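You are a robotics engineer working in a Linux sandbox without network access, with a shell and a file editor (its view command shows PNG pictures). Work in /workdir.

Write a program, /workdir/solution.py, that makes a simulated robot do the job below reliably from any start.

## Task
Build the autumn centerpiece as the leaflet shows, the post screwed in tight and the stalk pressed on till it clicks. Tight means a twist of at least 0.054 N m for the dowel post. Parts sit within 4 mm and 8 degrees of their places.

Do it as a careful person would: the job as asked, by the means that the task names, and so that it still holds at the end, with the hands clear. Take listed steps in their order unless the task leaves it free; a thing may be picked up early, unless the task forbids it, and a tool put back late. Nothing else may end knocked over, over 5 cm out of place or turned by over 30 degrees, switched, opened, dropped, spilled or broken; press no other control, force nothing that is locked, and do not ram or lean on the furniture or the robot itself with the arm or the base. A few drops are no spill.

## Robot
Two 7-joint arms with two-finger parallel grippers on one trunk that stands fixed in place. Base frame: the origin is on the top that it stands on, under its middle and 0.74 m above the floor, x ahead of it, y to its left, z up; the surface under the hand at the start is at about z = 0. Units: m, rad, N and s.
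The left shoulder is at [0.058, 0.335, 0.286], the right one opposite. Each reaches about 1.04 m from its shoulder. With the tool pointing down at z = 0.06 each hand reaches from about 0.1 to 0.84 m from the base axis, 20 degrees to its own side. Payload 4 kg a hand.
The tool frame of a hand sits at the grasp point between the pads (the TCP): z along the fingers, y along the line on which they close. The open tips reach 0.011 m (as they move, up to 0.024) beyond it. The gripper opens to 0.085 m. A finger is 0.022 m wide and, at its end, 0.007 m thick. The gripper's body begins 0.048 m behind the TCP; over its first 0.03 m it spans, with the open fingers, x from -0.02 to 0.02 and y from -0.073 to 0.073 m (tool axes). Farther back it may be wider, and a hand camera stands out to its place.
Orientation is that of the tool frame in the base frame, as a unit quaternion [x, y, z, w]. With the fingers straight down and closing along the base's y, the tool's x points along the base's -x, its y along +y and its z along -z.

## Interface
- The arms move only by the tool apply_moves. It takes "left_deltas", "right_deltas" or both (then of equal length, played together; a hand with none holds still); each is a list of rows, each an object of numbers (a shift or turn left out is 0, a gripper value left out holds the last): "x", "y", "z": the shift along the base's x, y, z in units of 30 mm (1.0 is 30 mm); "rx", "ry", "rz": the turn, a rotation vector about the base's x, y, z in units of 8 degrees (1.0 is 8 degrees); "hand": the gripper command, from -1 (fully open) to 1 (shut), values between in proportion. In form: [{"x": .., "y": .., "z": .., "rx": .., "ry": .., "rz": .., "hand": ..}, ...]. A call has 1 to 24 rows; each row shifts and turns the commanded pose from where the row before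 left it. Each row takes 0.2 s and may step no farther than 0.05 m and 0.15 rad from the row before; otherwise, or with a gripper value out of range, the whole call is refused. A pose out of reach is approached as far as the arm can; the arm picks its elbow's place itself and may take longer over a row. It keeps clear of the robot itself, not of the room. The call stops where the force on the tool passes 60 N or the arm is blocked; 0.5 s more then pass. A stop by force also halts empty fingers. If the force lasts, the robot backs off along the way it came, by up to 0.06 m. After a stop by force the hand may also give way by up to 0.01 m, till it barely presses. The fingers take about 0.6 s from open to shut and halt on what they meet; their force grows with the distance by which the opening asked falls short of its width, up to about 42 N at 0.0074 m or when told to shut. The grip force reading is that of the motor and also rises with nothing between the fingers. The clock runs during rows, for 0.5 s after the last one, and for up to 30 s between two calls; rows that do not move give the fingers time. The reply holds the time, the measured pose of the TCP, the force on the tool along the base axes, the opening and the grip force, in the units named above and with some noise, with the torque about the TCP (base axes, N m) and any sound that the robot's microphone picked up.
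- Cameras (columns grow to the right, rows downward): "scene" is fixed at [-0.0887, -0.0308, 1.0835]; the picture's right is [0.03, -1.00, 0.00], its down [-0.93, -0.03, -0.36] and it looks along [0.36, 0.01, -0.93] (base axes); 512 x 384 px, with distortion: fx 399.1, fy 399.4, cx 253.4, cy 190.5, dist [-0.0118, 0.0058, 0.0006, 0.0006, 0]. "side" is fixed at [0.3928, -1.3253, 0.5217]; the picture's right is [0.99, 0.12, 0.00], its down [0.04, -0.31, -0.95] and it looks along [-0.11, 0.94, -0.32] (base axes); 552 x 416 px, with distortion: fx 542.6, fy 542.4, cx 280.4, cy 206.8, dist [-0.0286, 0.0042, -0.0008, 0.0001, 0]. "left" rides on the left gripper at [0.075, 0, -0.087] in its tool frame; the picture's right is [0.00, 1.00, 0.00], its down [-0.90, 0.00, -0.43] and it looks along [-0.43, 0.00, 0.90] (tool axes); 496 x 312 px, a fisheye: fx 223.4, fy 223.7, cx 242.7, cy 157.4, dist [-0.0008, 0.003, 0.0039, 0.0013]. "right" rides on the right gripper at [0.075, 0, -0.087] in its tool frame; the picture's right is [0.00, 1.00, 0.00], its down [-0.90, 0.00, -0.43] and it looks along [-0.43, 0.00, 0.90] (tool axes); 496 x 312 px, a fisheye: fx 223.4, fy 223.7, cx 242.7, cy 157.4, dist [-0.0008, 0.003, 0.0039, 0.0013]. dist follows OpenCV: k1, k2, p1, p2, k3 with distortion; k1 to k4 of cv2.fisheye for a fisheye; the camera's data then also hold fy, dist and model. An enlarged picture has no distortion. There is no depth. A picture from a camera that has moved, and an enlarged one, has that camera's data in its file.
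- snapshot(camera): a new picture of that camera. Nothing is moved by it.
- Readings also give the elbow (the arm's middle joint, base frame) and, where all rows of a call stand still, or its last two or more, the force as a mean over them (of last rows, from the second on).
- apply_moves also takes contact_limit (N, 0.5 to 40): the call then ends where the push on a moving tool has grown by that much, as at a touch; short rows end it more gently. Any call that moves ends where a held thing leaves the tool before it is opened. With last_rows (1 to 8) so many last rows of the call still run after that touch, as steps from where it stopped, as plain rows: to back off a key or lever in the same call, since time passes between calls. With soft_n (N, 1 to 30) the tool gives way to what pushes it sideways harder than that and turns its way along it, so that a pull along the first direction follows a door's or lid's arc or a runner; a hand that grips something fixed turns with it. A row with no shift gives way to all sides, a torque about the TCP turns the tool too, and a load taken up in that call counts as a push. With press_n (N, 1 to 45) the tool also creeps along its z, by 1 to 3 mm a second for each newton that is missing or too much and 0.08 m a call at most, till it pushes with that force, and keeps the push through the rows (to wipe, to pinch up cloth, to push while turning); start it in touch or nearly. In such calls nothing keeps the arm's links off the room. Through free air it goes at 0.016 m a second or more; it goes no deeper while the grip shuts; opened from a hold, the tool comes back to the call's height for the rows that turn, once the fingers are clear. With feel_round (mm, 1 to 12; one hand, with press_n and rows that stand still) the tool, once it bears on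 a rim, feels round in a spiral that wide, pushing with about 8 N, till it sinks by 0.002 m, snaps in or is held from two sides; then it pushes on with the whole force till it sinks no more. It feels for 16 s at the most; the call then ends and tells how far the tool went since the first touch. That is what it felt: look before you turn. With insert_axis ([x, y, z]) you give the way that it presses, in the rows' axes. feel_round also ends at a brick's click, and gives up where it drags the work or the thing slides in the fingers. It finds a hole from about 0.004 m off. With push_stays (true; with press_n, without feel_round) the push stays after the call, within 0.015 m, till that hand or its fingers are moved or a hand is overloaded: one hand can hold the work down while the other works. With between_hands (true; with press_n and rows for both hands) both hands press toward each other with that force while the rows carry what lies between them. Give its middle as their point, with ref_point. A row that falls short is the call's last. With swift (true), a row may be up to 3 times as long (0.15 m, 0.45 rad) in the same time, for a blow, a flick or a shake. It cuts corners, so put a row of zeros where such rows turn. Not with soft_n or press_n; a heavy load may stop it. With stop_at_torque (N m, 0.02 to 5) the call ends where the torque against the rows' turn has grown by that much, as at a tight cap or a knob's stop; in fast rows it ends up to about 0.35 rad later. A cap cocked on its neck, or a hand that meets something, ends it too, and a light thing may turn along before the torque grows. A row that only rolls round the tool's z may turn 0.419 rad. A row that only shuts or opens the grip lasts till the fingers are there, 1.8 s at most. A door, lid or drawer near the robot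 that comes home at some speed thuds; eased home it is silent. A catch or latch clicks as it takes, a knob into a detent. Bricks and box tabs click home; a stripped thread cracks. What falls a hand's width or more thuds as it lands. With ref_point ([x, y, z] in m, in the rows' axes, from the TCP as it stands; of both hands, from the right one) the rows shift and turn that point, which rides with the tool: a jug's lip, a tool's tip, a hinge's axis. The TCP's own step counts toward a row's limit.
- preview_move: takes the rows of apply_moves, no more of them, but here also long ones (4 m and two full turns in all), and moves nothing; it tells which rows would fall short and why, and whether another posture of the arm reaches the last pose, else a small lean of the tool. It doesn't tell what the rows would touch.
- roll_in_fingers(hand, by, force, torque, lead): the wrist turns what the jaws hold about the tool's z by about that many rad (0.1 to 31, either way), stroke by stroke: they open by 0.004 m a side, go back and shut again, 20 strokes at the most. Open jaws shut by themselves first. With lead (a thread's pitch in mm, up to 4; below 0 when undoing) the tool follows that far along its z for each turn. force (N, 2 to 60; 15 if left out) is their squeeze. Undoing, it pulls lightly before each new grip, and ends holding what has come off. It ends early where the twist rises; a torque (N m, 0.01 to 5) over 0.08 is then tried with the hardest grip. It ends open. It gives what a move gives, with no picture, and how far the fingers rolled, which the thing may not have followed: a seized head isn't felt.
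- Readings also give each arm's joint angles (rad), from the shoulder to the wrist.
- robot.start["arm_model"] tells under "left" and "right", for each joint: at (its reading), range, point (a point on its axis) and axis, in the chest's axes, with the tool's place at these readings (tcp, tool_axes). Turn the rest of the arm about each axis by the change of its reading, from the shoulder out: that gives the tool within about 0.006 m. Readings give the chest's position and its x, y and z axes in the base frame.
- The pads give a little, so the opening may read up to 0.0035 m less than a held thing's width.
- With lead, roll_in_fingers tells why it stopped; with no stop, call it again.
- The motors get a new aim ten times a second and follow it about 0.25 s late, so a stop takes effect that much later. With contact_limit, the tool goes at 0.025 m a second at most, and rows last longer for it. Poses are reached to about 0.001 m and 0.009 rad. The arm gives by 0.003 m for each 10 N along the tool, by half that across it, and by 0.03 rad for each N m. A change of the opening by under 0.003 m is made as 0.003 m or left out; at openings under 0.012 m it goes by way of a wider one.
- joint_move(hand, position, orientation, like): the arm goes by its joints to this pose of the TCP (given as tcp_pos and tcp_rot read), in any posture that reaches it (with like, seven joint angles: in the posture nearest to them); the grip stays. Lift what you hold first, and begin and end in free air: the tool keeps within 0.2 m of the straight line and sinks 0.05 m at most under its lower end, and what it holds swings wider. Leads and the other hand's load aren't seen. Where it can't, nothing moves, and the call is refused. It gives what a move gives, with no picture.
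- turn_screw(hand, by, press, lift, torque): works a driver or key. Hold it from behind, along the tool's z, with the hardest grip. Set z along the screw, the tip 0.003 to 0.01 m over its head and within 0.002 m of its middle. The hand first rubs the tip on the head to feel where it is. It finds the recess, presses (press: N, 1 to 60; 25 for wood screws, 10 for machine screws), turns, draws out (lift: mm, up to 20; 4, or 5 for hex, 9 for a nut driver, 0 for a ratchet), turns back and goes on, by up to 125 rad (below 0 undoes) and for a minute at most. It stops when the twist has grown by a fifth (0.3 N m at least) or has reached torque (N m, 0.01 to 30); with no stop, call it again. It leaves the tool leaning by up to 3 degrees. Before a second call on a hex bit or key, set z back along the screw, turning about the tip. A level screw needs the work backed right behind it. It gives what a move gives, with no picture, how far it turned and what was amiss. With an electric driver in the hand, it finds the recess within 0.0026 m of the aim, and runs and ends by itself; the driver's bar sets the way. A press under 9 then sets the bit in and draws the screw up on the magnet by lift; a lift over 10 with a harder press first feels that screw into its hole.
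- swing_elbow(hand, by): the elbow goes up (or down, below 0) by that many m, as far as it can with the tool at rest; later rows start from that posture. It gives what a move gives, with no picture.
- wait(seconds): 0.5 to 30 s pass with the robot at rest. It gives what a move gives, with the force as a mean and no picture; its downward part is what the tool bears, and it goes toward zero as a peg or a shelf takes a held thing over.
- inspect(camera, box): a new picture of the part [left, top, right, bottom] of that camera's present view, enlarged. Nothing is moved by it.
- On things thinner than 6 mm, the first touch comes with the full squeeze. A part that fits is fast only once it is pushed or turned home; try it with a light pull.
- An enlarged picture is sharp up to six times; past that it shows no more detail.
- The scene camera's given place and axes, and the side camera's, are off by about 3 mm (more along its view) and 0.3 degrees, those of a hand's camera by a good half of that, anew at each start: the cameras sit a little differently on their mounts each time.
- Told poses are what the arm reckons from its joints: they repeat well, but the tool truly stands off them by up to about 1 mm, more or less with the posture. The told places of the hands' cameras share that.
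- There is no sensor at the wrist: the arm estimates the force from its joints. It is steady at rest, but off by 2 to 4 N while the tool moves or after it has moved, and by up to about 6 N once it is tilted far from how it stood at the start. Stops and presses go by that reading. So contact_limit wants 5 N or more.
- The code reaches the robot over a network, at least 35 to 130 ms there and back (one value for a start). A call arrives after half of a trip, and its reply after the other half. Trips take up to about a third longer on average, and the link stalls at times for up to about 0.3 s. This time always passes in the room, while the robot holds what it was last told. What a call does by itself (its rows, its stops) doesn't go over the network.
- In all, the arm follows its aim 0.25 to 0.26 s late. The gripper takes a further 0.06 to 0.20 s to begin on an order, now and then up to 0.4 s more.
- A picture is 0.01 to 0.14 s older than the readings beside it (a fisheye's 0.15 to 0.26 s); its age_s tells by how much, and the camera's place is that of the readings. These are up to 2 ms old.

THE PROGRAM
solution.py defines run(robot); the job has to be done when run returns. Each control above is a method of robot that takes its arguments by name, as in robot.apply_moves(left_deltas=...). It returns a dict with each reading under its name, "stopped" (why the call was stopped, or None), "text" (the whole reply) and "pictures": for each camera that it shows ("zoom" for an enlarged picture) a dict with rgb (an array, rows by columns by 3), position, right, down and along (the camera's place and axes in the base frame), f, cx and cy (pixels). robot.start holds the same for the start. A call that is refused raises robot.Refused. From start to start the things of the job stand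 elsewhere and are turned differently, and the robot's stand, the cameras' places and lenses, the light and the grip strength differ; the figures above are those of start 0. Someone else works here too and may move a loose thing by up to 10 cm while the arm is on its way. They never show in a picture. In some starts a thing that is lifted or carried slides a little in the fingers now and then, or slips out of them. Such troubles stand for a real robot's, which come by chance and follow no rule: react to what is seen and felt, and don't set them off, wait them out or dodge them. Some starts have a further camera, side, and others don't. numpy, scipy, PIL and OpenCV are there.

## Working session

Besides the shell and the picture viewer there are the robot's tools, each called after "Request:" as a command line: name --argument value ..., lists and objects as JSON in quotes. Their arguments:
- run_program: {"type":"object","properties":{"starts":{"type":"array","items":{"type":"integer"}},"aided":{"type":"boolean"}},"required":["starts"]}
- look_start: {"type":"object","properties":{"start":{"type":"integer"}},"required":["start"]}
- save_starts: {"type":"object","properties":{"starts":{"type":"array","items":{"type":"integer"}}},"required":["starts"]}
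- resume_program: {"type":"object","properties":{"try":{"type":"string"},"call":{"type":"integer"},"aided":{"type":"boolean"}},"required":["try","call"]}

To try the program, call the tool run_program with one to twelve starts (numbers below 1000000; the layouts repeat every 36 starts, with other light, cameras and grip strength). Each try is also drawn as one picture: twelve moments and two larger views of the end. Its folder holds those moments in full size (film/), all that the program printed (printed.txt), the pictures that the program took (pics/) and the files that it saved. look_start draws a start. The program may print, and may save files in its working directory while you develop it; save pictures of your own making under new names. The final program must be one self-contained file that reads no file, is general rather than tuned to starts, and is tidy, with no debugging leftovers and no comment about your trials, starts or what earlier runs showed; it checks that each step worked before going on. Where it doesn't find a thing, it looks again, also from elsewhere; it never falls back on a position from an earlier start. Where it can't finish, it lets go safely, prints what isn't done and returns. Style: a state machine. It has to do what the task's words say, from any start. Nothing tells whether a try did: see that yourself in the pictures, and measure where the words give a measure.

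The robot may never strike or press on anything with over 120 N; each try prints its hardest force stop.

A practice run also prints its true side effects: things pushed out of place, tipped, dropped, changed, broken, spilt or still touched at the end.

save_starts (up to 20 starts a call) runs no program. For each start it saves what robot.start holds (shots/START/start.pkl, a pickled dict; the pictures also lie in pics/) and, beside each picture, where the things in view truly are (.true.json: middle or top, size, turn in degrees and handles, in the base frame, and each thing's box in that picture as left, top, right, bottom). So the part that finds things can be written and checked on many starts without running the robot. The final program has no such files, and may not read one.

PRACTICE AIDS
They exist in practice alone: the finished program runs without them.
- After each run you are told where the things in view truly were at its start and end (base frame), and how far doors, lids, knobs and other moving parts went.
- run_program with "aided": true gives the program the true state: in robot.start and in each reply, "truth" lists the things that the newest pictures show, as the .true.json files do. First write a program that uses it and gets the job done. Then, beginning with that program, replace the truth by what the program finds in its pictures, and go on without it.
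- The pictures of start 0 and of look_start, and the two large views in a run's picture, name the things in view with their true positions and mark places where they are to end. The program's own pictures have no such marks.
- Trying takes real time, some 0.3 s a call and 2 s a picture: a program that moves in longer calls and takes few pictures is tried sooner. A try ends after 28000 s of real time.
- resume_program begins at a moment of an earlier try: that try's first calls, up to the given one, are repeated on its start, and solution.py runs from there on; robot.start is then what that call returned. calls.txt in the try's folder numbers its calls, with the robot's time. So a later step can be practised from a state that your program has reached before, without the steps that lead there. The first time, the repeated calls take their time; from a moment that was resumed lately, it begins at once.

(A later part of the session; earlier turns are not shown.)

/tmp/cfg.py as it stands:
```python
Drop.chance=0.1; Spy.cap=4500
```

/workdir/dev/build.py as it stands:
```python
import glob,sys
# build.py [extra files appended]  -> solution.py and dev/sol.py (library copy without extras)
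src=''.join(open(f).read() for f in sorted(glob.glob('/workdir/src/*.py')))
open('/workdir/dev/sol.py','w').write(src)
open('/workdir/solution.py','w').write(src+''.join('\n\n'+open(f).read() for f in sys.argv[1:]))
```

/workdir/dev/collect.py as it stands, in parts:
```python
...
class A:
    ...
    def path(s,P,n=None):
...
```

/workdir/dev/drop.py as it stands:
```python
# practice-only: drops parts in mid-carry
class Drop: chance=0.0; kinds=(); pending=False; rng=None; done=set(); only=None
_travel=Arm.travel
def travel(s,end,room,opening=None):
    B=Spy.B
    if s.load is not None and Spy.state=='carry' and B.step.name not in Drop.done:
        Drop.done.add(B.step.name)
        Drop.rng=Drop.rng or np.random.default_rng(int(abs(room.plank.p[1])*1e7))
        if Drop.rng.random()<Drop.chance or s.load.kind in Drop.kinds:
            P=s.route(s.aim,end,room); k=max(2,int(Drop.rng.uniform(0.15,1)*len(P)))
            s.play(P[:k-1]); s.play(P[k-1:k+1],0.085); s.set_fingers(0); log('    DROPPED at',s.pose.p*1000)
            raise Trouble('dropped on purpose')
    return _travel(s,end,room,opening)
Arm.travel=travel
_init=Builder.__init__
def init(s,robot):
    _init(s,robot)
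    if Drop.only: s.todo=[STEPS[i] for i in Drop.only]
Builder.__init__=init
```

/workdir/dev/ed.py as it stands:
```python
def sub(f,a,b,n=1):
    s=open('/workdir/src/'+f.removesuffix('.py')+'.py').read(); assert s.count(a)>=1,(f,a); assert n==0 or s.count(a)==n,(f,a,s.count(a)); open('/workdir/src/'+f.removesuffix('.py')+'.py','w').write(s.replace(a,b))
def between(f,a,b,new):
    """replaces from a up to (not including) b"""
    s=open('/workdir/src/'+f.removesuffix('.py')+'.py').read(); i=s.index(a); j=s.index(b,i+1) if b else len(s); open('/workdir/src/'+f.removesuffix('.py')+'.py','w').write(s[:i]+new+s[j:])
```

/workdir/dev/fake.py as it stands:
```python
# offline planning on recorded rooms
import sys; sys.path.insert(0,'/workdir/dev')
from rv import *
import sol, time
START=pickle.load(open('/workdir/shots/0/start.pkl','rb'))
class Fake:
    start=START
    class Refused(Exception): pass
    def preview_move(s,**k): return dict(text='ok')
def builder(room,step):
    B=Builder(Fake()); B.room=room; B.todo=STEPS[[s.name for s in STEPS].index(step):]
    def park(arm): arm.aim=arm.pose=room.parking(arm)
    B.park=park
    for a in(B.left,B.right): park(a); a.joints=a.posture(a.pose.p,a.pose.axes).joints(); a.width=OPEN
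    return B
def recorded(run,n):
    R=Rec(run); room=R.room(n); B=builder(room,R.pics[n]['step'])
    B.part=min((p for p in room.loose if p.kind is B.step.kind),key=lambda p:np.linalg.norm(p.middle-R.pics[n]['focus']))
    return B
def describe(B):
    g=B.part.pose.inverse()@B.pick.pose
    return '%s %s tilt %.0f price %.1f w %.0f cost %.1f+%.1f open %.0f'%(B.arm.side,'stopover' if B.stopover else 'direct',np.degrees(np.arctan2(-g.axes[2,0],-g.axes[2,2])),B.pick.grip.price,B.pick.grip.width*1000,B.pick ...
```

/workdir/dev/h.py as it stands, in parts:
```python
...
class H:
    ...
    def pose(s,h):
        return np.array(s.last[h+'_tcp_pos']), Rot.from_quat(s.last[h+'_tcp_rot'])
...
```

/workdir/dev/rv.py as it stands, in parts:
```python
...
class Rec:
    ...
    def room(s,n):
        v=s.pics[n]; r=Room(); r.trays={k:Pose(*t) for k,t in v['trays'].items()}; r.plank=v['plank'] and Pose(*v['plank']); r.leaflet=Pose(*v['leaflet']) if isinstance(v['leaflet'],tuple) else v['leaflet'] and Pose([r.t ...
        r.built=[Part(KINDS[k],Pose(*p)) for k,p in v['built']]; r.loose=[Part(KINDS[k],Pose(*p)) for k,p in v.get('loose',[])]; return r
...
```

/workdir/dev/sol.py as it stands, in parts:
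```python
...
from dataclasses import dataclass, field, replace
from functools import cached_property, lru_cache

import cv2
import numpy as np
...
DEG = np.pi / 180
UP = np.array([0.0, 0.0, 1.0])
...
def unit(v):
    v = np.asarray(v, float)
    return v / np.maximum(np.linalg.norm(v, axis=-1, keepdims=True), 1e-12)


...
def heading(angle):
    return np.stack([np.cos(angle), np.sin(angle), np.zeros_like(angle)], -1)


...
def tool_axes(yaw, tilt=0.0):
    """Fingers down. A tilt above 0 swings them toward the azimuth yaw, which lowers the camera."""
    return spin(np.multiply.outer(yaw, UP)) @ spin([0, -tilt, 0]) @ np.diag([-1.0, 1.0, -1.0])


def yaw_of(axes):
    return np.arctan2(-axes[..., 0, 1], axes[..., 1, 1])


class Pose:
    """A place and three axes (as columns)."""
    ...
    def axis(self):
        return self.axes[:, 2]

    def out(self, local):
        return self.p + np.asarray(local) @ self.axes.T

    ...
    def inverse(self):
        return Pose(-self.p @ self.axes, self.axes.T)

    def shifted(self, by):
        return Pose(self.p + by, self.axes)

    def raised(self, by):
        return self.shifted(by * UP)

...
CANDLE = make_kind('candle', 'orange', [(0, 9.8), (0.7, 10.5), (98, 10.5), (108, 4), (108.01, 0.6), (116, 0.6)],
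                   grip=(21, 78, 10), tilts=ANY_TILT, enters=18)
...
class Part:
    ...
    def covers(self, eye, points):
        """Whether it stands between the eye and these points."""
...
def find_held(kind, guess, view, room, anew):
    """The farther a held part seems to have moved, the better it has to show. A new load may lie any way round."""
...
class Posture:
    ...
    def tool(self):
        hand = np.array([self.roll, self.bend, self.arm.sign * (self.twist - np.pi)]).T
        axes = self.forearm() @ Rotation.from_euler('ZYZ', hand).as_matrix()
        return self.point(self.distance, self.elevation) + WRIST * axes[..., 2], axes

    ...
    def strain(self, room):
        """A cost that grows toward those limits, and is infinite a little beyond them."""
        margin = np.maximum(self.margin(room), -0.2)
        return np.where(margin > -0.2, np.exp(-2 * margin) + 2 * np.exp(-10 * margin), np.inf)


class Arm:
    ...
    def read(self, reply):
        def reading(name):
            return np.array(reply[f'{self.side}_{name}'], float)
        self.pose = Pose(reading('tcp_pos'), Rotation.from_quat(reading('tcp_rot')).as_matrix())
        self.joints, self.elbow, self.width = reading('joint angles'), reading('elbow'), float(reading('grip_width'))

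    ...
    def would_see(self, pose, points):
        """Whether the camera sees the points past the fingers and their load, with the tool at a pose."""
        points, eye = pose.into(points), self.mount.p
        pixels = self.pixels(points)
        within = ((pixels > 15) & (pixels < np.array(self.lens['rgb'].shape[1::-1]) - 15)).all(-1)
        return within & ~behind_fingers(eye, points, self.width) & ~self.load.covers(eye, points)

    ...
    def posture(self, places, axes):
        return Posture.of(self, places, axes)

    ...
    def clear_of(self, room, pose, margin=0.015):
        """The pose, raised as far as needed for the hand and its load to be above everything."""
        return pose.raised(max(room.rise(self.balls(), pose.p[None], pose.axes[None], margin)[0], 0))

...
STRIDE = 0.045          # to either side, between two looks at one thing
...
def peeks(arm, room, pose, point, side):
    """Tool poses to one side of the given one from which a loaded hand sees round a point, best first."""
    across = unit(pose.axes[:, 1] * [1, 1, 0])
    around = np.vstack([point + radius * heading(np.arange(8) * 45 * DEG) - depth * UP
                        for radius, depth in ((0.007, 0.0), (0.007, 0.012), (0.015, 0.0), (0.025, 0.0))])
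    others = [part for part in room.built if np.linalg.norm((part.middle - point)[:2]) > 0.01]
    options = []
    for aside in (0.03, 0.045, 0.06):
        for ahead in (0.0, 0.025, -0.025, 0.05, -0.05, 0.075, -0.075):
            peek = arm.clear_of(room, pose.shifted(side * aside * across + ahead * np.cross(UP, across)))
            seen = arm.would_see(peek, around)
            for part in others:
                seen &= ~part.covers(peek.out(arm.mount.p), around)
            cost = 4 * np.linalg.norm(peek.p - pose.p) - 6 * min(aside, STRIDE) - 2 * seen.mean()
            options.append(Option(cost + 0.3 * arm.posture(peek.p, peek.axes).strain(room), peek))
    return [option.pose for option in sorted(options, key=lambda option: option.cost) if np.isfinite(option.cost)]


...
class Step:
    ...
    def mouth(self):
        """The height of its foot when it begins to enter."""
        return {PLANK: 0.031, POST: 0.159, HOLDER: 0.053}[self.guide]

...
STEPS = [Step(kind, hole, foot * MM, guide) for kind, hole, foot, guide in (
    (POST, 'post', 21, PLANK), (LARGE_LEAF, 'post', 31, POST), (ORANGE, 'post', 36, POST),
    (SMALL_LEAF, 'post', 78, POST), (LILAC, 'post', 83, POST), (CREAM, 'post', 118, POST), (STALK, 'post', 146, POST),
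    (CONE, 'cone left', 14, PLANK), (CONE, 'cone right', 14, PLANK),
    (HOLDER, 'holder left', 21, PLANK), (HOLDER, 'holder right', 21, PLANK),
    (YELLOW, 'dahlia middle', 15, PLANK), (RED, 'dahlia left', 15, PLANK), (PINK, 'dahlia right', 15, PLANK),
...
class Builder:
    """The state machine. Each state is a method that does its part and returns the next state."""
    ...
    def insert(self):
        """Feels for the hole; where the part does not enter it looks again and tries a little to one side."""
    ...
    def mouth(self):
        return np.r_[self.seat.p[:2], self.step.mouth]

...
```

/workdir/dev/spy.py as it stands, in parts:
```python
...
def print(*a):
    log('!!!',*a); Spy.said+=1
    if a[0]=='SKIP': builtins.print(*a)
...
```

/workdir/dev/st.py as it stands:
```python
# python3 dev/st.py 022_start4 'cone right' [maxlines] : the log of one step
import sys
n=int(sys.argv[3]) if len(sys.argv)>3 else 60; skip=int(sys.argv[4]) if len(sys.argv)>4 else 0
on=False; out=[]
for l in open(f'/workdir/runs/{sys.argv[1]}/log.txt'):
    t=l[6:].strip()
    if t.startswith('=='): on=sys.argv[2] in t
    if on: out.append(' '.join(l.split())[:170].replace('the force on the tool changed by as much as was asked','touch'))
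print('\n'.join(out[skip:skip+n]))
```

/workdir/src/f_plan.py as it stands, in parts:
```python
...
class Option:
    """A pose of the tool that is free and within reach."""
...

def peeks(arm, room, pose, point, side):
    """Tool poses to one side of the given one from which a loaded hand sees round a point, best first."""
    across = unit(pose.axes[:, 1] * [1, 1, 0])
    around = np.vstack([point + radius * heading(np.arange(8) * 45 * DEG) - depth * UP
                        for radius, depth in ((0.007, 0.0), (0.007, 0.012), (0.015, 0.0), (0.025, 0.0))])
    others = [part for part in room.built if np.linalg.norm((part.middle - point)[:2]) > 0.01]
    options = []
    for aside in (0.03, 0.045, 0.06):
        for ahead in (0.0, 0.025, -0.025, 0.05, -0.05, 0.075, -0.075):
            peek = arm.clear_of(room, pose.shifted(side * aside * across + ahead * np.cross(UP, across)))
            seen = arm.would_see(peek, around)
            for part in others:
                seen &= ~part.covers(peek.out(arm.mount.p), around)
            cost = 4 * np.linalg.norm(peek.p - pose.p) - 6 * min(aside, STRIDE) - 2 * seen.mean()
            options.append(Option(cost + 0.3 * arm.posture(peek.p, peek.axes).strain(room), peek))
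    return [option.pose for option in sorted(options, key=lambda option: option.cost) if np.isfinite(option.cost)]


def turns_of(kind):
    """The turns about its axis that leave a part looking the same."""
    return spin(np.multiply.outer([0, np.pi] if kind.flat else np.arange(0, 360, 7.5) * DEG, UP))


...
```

View /workdir/m.png

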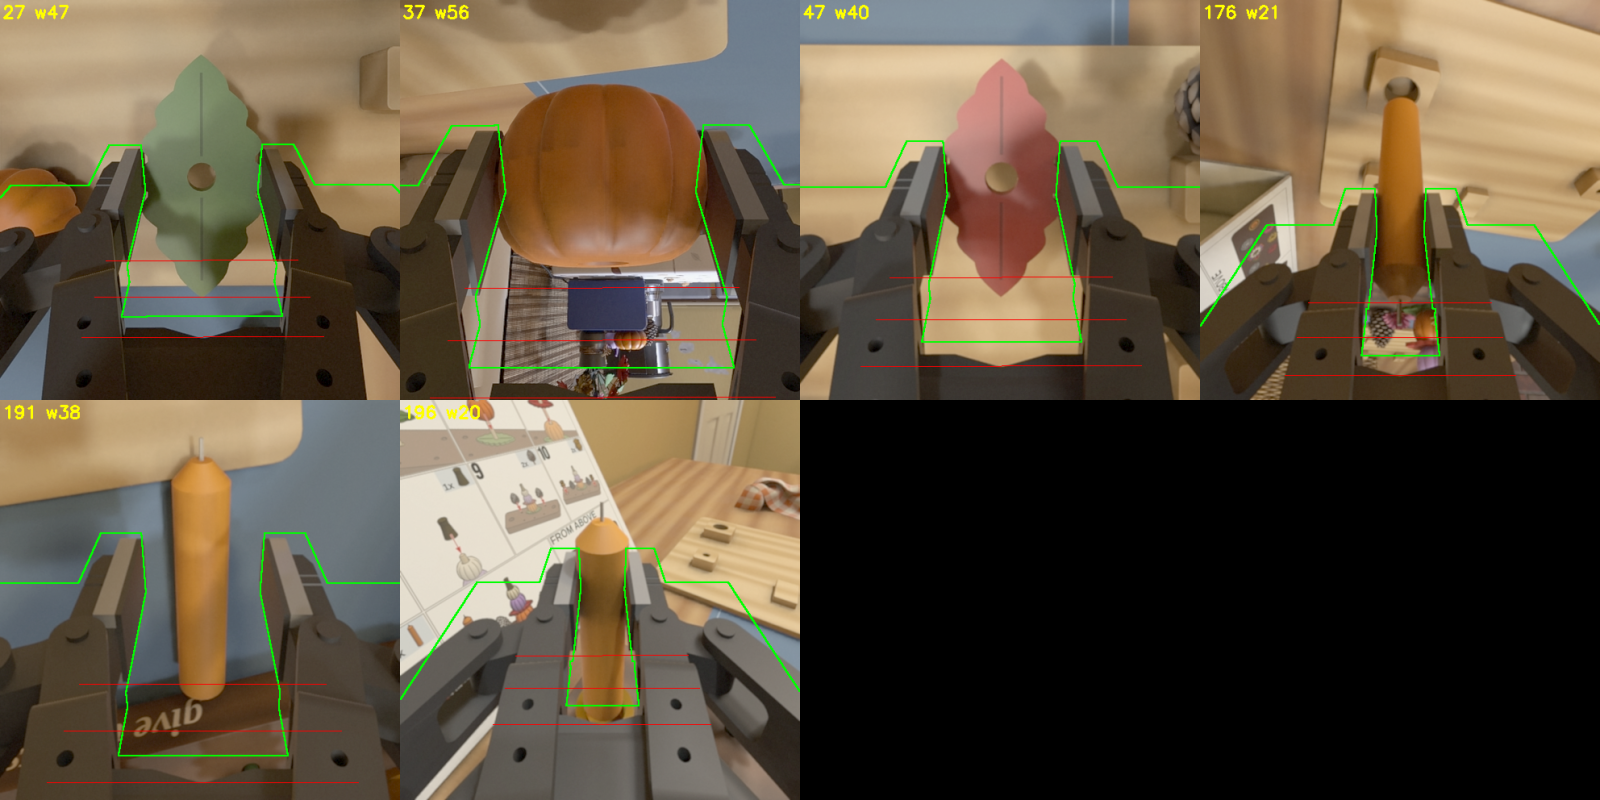

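```bash
cd /workdir/dev && python3 - <<'E'
from ed import *
sub('f_plan', """        for ahead in (0.0, 0.025, -0.025, 0.05, -0.05, 0.075, -0.075):
""", """        for ahead in (0.0, 0.025, -0.025, 0.05, -0.05, 0.075, -0.075, 0.12, -0.12, 0.17, -0.17):
""")
sub('f_plan', """            cost = 4 * np.linalg.norm(peek.p - pose.p) - 6 * min(aside, STRIDE) - 2 * seen.mean()
""", """            cost = 4 * np.linalg.norm(peek.p - pose.p) + (abs(ahead) > 0.1) - 6 * min(aside, STRIDE) - 2 * seen.mean()
""")
E
cd /workdir; python3 dev/build.py >/dev/null; cat > dev/t31.py <<'E'
import sys; sys.path.insert(0,'/workdir/dev')
from fake import *
R=Rec('032_start111')
def err(P,pose,kind=CANDLE):
    m=pose.out([0,0,0.054]); t=min([t for t in P.v['truth'] if 'candle' in t['name'] and 'holder' not in t['name']],key=lambda t:np.linalg.norm(m-t['centre']))
    return '%s tilt %.0f/%d'%((m-t['centre'])*1000,np.degrees(np.arccos(pose.axis[2])),t['tilt'])
load=None
for n in [192]+list(range(195,206)):
    P=R[n]; room=R.room(n)
    guess=P.load.pose if load is None else P.tool@load
    f=find_held(CANDLE,guess,P,room,n in(192,195)); load=P.tool.inverse()@f.pose
    print(n,'%.2f'%f.support,err(P,f.pose))
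P=R[196]; room=R.room(196); B=builder(room,'candle at holder right'); arm=B.right
arm.load=Part(CANDLE,P.tool.inverse()@P.load.pose); arm.width=P.opening; arm.pose=arm.aim=P.tool
for side in(1,-1):
    for pk in peeks(arm,room,P.tool.raised(0.006),B.mouth(),side)[:9:2]:
        around=np.vstack([B.mouth() + radius * heading(np.arange(8) * 45 * DEG) - depth * UP for radius, depth in ((0.007, 0.0), (0.007, 0.012), (0.015, 0.0), (0.025, 0.0))])
        print(side,(pk.p-P.tool.p)*1000,arm.would_see(pk,around).mean())
E
python3 dev/t31.py
```

```text
192 0.74 [ 0.4   0.22 -1.28] tilt 85/84
195 0.66 [ 1.6  -2.27 -0.02] tilt 0/0
196 0.67 [ 2.09 -2.29 -0.11] tilt 1/1
197 0.61 [ 2.18 -3.52 -0.34] tilt 1/1
198 0.61 [ 1.63 -3.39 -0.14] tilt 1/3
199 0.63 [ 2.46 -3.27  0.2 ] tilt 1/4
200 0.64 [ 2.58 -3.34 -0.16] tilt 1/4
201 0.64 [ 2.46 -3.68 -0.14] tilt 2/5
202 0.65 [ 2.04 -4.01  0.15] tilt 2/5
203 0.62 [ 2.4  -3.74 -0.13] tilt 2/6
204 0.62 [ 2.42 -3.58  0.13] tilt 2/6
205 0.64 [ 2.83 -3.75  0.01] tilt 2/6
1 [-52.83  24.69  35.78] 0.25
1 [-37.31 -25.16  67.58] 0.0
1 [-23.34 -45.88  67.58] 0.0
1 [-63.72 -12.81  67.86] 0.0
1 [-38.85   3.96  62.05] 0.0
-1 [10.9  37.5  14.78] 0.1875
-1 [37.31 25.16  6.  ] 0.0
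-1 [38.85 -3.96 14.78] 0.0
-1 [23.34 45.88  6.  ] 0.03125
-1 [49.75 33.54  6.  ] 0.0
```

```bash
cd /workdir; cat >> dev/t31.py <<'E'
pose=P.tool.raised(0.006); across=unit(pose.axes[:,1]*[1,1,0]); print('fwd',np.cross(UP,across),pose.axis, pose.p)
for side in(1,-1):
  for aside in(0.045,0.06,0.09,0.12):
    row=[]
    for ahead in(-0.17,-0.12,-0.075,0,0.075,0.12,0.17):
        peek=arm.clear_of(room,pose.shifted(side*aside*across+ahead*np.cross(UP,across)))
        row.append('%4.0f:%.2f/%4.1f/%3.0f'%(ahead*1000,arm.would_see(peek,around).mean(),arm.posture(peek.p,peek.axes).strain(room),(peek.p-pose.p)[2]*1000))
    print(side,aside,' '.join(row))
E
python3 dev/t31.py | tail -9
```

```text
fwd [ 0.56 -0.83  0.  ] [ 0.56 -0.83 -0.02] [ 0.42 -0.07  0.15]
1 0.045 -170:0.09/ inf/  0 -120:0.03/ inf/  0  -75:0.03/ 1.8/ 35    0:0.00/ 0.3/ 62   75:0.00/ 0.5/ 83  120:0.00/ 0.8/ 82  170:0.00/ 1.7/ 82
1 0.06 -170:0.44/ inf/  0 -120:0.12/ inf/  0  -75:0.00/12.0/ 88    0:0.00/ 0.5/ 62   75:0.00/ 0.8/ 83  120:0.00/ 1.6/ 83  170:0.00/ 4.9/ 82
1 0.09 -170:1.00/ inf/  0 -120:0.00/ inf/ 56  -75:0.00/ inf/130    0:0.00/ 0.5/ 95   75:0.00/ 1.8/ 94  120:0.00/12.8/ 83  170:0.00/ inf/ 82
1 0.12 -170:1.00/ inf/  0 -120:0.00/ inf/ 56  -75:0.00/ inf/130    0:0.00/ 1.3/ 95   75:0.00/12.3/ 94  120:0.00/ inf/ 83  170:0.00/ inf/ 82
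-1 0.045 -170:0.09/ inf/  0 -120:0.00/ inf/  0  -75:0.03/ inf/  0    0:0.00/ 0.3/  0   75:0.00/ 0.2/  3  120:0.00/ 0.2/ 54  170:0.00/ 0.1/122
-1 0.06 -170:0.41/ inf/  0 -120:0.06/ inf/  0  -75:0.00/ inf/  0    0:0.00/ 0.4/  0   75:0.00/ 0.1/ 27  120:0.00/ 0.1/ 86  170:0.00/ 0.1/122
-1 0.09 -170:0.84/ inf/ 18 -120:0.00/ inf/ 17  -75:0.00/ inf/  0    0:0.00/ 0.5/  3   75:0.00/ 0.2/ 86  120:0.00/ 0.1/122  170:0.00/ 0.1/164
-1 0.12 -170:0.88/ inf/ 18 -120:0.06/ inf/ 17  -75:0.28/ inf/  0    0:0.00/ 1.4/ 54   75:0.00/ 0.3/122  120:0.00/ 0.1/164  170:0.00/ 0.1/216
```

```bash
cd /workdir/dev && python3 - <<'E'
from ed import *
between('f_plan', "def peeks(", "def turns_of(", '''def peeks(arm, room, pose, point, side):
    """Tool poses to one side of the given one from which a loaded hand sees round a point, best first."""
    across = unit(pose.axes[:, 1] * [1, 1, 0])
    around = np.vstack([point + radius * heading(np.arange(8) * 45 * DEG) - depth * UP
                        for radius, depth in ((0.007, 0.0), (0.007, 0.012), (0.015, 0.0), (0.025, 0.0))])
    others = [part for part in room.built if np.linalg.norm((part.middle - point)[:2]) > 0.01]
    stances = [(0.0, pose), (1.0, Pose(pose.p, tool_axes(yaw_of(pose.axes))))]      # as it is, or fingers down
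    options = []
    for (price, stance), aside, ahead in product(stances, (0.03, 0.045, 0.06), np.arange(-3, 4) * 0.025):
        peek = arm.clear_of(room, stance.shifted(side * aside * across + ahead * np.cross(UP, across)))
        seen = arm.would_see(peek, around)
        for part in others:
            seen &= ~part.covers(peek.out(arm.mount.p), around)
        cost = price + 4 * np.linalg.norm(peek.p - pose.p) - 6 * min(aside, STRIDE) - 2 * seen.mean()
        options.append(Option(cost + 0.3 * arm.posture(peek.p, peek.axes).strain(room), peek))
    return [option.pose for option in sorted(options, key=lambda option: option.cost) if np.isfinite(option.cost)]


''')
sub('a_geo', "from functools import cached_property, lru_cache\n", "from functools import cached_property, lru_cache\nfrom itertools import product\n")
E
cd /workdir; sed -n '/^def peeks/,/^def grips_of/p' src/f_plan.py | tail -12; python3 dev/build.py >/dev/null; cat > dev/t32.py <<'E'
import sys; sys.path.insert(0,'/workdir/dev')
from fake import *
for run in sys.argv[1:]:
    R=Rec(run); last=None; out=[]
    for n,v in R.pics.items():
        if v['state']=='insert' and v['load'] and R.pics[n-1]['state']=='carry' and v['step']!=last:
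            last=v['step']; tool=Pose(*v['tool']); room=R.room(n); B=builder(room,v['step']); arm=B.right if v['side']=='right' else B.left
            arm.load=Part(KINDS[v['load'][0]],tool.inverse()@Pose(*v['load'][1])); arm.width=v['width']; arm.pose=arm.aim=tool
            around=np.vstack([B.mouth() + radius * heading(np.arange(8) * 45 * DEG) - depth * UP for radius, depth in ((0.007, 0.0), (0.007, 0.012), (0.015, 0.0), (0.025, 0.0))])
            t=time.time(); s=''
            for side in(1,-1):
                pk=peeks(arm,room,tool.raised(0.006),B.mouth(),side)[0]
                s+=' %s%.2f'%('*' if np.linalg.norm(pk.axes-tool.axes)>0.01 else '',arm.would_see(pk,around).mean())
            if '*' in s or min(map(float,s.replace('*','').split()))<0.5: out.append('%s(%.0f)%s'%(v['step'].replace(' at ','@')[:22],np.degrees(np.arccos(-tool.axis[2])),s))
    print(run,'%.1fs'%(time.time()-t),'; '.join(out))
E
python3 dev/t32.py 032_start111 032_start95 032_start108 032_start109 032_start110 032_start112 032_start113 032_start114 032_start115 032_start116 032_start117 032_start118
```

```text
            seen &= ~part.covers(peek.out(arm.mount.p), around)
        cost = price + 4 * np.linalg.norm(peek.p - pose.p) - 6 * min(aside, STRIDE) - 2 * seen.mean()
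        options.append(Option(cost + 0.3 * arm.posture(peek.p, peek.axes).strain(room), peek))
    return [option.pose for option in sorted(options, key=lambda option: option.cost) if np.isfinite(option.cost)]


def turns_of(kind):
    """The turns about its axis that leave a part looking the same."""
    return spin(np.multiply.outer([0, np.pi] if kind.flat else np.arange(0, 360, 7.5) * DEG, UP))


def grips_of(kind, awkward=False):
032_start111 0.5s candle@holder right(89) *1.00 *1.00
032_start95 0.3s 
032_start108 0.5s post@post(91) *1.00 *1.00; stalk@post(75) *1.00 1.00
032_start109 0.3s post@post(74) *1.00 *1.00
032_start110 0.4s stalk@post(89) *1.00 *1.00
032_start112 0.5s 
032_start113 0.7s stalk@post(74) *1.00 0.94
032_start114 0.5s stalk@post(76) *1.00 0.97
032_start115 0.4s stalk@post(74) *1.00 1.00
032_start116 0.4s stalk@post(89) 0.97 *1.00
032_start117 0.3s stalk@post(90) 0.84 *1.00
032_start118 0.4s stalk@post(75) *1.00 *1.00
```

```bash
cd /workdir; for p in 1.5 9.0; do sed -i -E "s/stances = \[\(0.0, pose\), \([0-9.]+, /stances = [(0.0, pose), ($p, /" src/f_plan.py; python3 dev/build.py > /dev/null; echo price $p; sed 's/<0.5: out/<0.5 or "stalk" in v["step"]: out/' dev/t32.py > /tmp/t32.py; python3 /tmp/t32.py 032_start111 032_start108 032_start109 032_start110 032_start113 032_start114 032_start115 032_start116 032_start117 032_start118; done; for s in 108 109; do python3 dev/st.py 032_start$s 'post at' 100 | grep "guide\|plan\|insert\|touch\|load" | head -14; done
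```

```text
price 1.5
032_start111 0.4s stalk@post(91) 1.00 1.00; candle@holder right(89) *1.00 *1.00
032_start108 0.4s post@post(91) *1.00 *1.00; stalk@post(75) *1.00 1.00
032_start109 0.3s post@post(74) *1.00 0.44; stalk@post(91) 1.00 1.00
032_start110 0.3s stalk@post(89) *1.00 *1.00
032_start113 0.3s stalk@post(74) *1.00 0.94
032_start114 0.5s stalk@post(76) *1.00 0.97
032_start115 0.5s stalk@post(74) *1.00 1.00
032_start116 0.4s stalk@post(89) 0.97 *1.00
032_start117 0.3s stalk@post(90) 0.84 *1.00
032_start118 0.5s stalk@post(75) *1.00 *1.00
price 9.0
032_start111 0.3s stalk@post(91) 1.00 1.00; candle@holder right(89) 0.25 0.19
032_start108 0.3s post@post(91) 0.00 0.00; stalk@post(75) 0.66 1.00
032_start109 0.3s post@post(74) 0.00 0.44; stalk@post(91) 1.00 1.00
032_start110 0.3s stalk@post(89) 0.03 0.06
032_start113 0.3s stalk@post(74) 0.12 0.94
032_start114 0.3s stalk@post(76) 0.34 0.97
032_start115 0.3s stalk@post(74) 0.38 1.00
032_start116 0.3s stalk@post(89) 0.97 0.09
032_start117 0.3s stalk@post(90) 0.84 0.09
032_start118 0.3s stalk@post(75) 0.12 0.25
92 plan left tilt -0 price 0.0 w 10 cost 0.0+0.0 open 26 drop 0 #46
108 load d[-0.2 -0.7 -0.3] 0.4deg post pics [20] 0.82(0.82)+0.50 err [ 0.7 0.1 -2.0] tilt 0/0
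137 plan left tilt 90 price 7.7 w 10 cost 10.0+0.1 open 26 drop 0 #77
163 load d[ 0.5 -0.8 -1.2] 0.7deg post pics [28] 0.59(0.59)+0.50 err [ 0.0 -0.2 0.0] tilt 90/90
178 guide plank pics [29, 30] 1.13(1.06)+0.78 err [-0.6 -0.7 -1.3] tilt 0/0
178 load d[ 0.3 -0.2 0.2] 0.2deg post pics [31] 0.65(0.65)+0.50 err [ 0.0 -0.7 -0.4] tilt 0/0
182 load d[-0.0 -0.0 0.2] 0.1deg post pics [32] 0.66(0.66)+0.50 err [-0.7 -0.3 -0.2] tilt 0/0
182 guide plank pics [29, 30, 32] 1.08(0.95)+0.77 err [-0.7 -0.9 -1.4] tilt 0/0
187 insert foot z 23.1 F [-3.3 0.3 6.3] w 9.9 #105
204 plan left tilt 0 price 0.0 w 10 cost 0.0+0.0 open 26 drop 0 #117
94 plan left tilt 0 price 0.0 w 10 cost 0.0+0.0 open 26 drop 0 #45
108 load d[-0.6 0.2 0.3] 0.3deg post pics [18] 0.84(0.84)+0.50 err [ 0.8 -0.4 -1.3] tilt 0/0
127 plan left tilt 75 price 7.1 w 10 cost 8.2+0.0 open 26 drop 0 #71
152 load d[-0.2 0.7 0.9] 0.5deg post pics [24] 0.76(0.76)+0.50 err [-0.6 -0.7 -2.2] tilt 76/76
165 guide plank pics [25, 26] 1.22(1.20)+0.85 err [ 0.6 -0.6 -0.4] tilt 0/0
165 load d[ 0.3 -0.4 0.1] 0.1deg post pics [27] 0.78(0.78)+0.50 err [-1.0 -1.4 -0.8] tilt 0/0
170 load d[0.1 0.1 0.9] 0.3deg post pics [28] 0.80(0.80)+0.50 err [-0.9 -1.3 -1.1] tilt 0/0
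170 guide plank pics [25, 26, 28] 1.14(1.04)+0.75 err [ 0.5 -0.6 -0.5] tilt 0/0
175 apply_moves #97 stopped in row 12 (left hand): touch F [-2.8 0.0 1.7] z 160.2
175 load d[-0.4 -0.2 -1.4] 0.7deg post pics [29] 0.78(0.78)+0.50 err [-0.4 -1.0 -0.2] tilt 0/0
175 guide plank pics [25, 26, 29] 1.15(1.07)+0.76 err [ 0.5 -0.5 -0.5] tilt 0/0
181 insert foot z 23.8 F [-5.3 -0.6 2.8] w 9.6 #101
182 apply_moves #102 stopped in row 5 (left hand): touch F [-3.8 -1.6 1.2] z 153.1
206 plan right tilt 0 price 0.0 w 10 cost 0.0+0.0 open 26 drop 0 #117
```

```bash
cd /workdir; for s in 95 108 109 110 111 112 113 114 115 116 117 118; do echo "$s: $(awk '/== stalk/{f=1} /== cone at cone left/{f=0} f' runs/032_start$s/log.txt | grep "guide\|  press\|touch" | sed -E 's/ +/ /g; s/pics \[[^]]*\]//; s/tilt.*//; s/apply_moves.*z /T/; s/guide post//' | cut -d' ' -f3- | tr '\n' '|' | cut -c1-230)"; done
```

```text
95:   0.74(0.66)+0.50 err [-0.6 0.4 -0.6] |  0.76(0.69)+0.50 err [-0.6 0.5 -0.8] |press #305|T166.8|
108:   0.88(0.88)+0.50 err [-0.3 -0.0 0.1] |  0.87(0.81)+0.50 err [-0.5 0.3 -0.3] |press #422|
109:   0.74(0.72)+0.50 err [-0.2 0.4 -0.4] |  0.76(0.73)+0.50 err [-0.2 0.4 -0.7] |press #395|T167.4|
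110:   0.00(0.00)+0.50 err [-0.6 -1.1 0.0] |  0.93(0.93)+0.50 err [-0.0 -0.6 -0.1] |press #393|
111:   0.73(0.69)+0.50 err [-0.3 0.7 -0.3] |  0.74(0.67)+0.50 err [-0.5 0.9 -0.4] |press #313|T166.6|
112:   0.72(0.66)+0.50 err [-0.3 -0.6 -1.2] |  0.75(0.69)+0.50 err [-0.2 -0.5 -1.4] |press #300|T167.9|
113:   0.94(0.94)+0.50 err [-0.2 0.1 -0.0] |  0.90(0.90)+0.50 err [-0.5 0.3 0.0] |press #311|T172.7|
114: T46.5|  0.93(0.92)+0.50 err [-1.6 0.6 0.5] |  0.87(0.64)+0.50 err [-1.6 0.7 0.4] |press #389|T173.9|
115:   0.91(0.91)+0.50 err [-0.6 0.3 0.0] |  0.87(0.76)+0.50 err [-0.8 0.7 -0.3] |press #316|
116:   0.78(0.78)+0.50 err [ 0.3 -0.7 0.1] |  0.76(0.74)+0.50 err [ 0.6 -0.9 -0.2] |press #307|T167.2|
117:   0.83(0.83)+0.50 err [-0.5 0.2 -0.0] |  0.86(0.84)+0.50 err [-0.6 -0.1 -0.2] |press #351|T166.8|
118:   0.00(0.00)+0.50 err [ 0.1 -0.4 0.0] |  1.09(1.09)+0.50 err [-0.6 0.3 0.1] |press #335|T172.5|
```

```bash
cd /workdir/dev && python3 - <<'E'
from ed import *
sub('f_plan', """    stances = [(0.0, pose), (9.0, Pose(pose.p, tool_axes(yaw_of(pose.axes))))]      # as it is, or fingers down
    options = []
""", """    stances, options = [(0.0, pose)], []
    if arm.load.kind.height > 0.05:         # level fingers hide the foot of a long load, so they may point down
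        stances.append((1.5, Pose(pose.p, tool_axes(yaw_of(pose.axes)))))
""")
s=open('drop.py').read()
s=s[:s.index('_init=Builder.__init__')]+'''_survey=Builder.survey
def survey(s):
    r=_survey(s)
    if Drop.only: s.todo=[STEPS[i] for i in Drop.only]
    return r
Builder.survey=survey
'''
open('drop.py','w').write(s)
E
cd /workdir; awk 'length>120' src/*.py; echo "Drop.only=[9,10,14,15]; Drop.kinds=(CANDLE,); Spy.cap=2200" > /tmp/cfg.py && python3 dev/build.py dev/spy.py dev/drop.py /tmp/cfg.py
```

```text
(no output)
```

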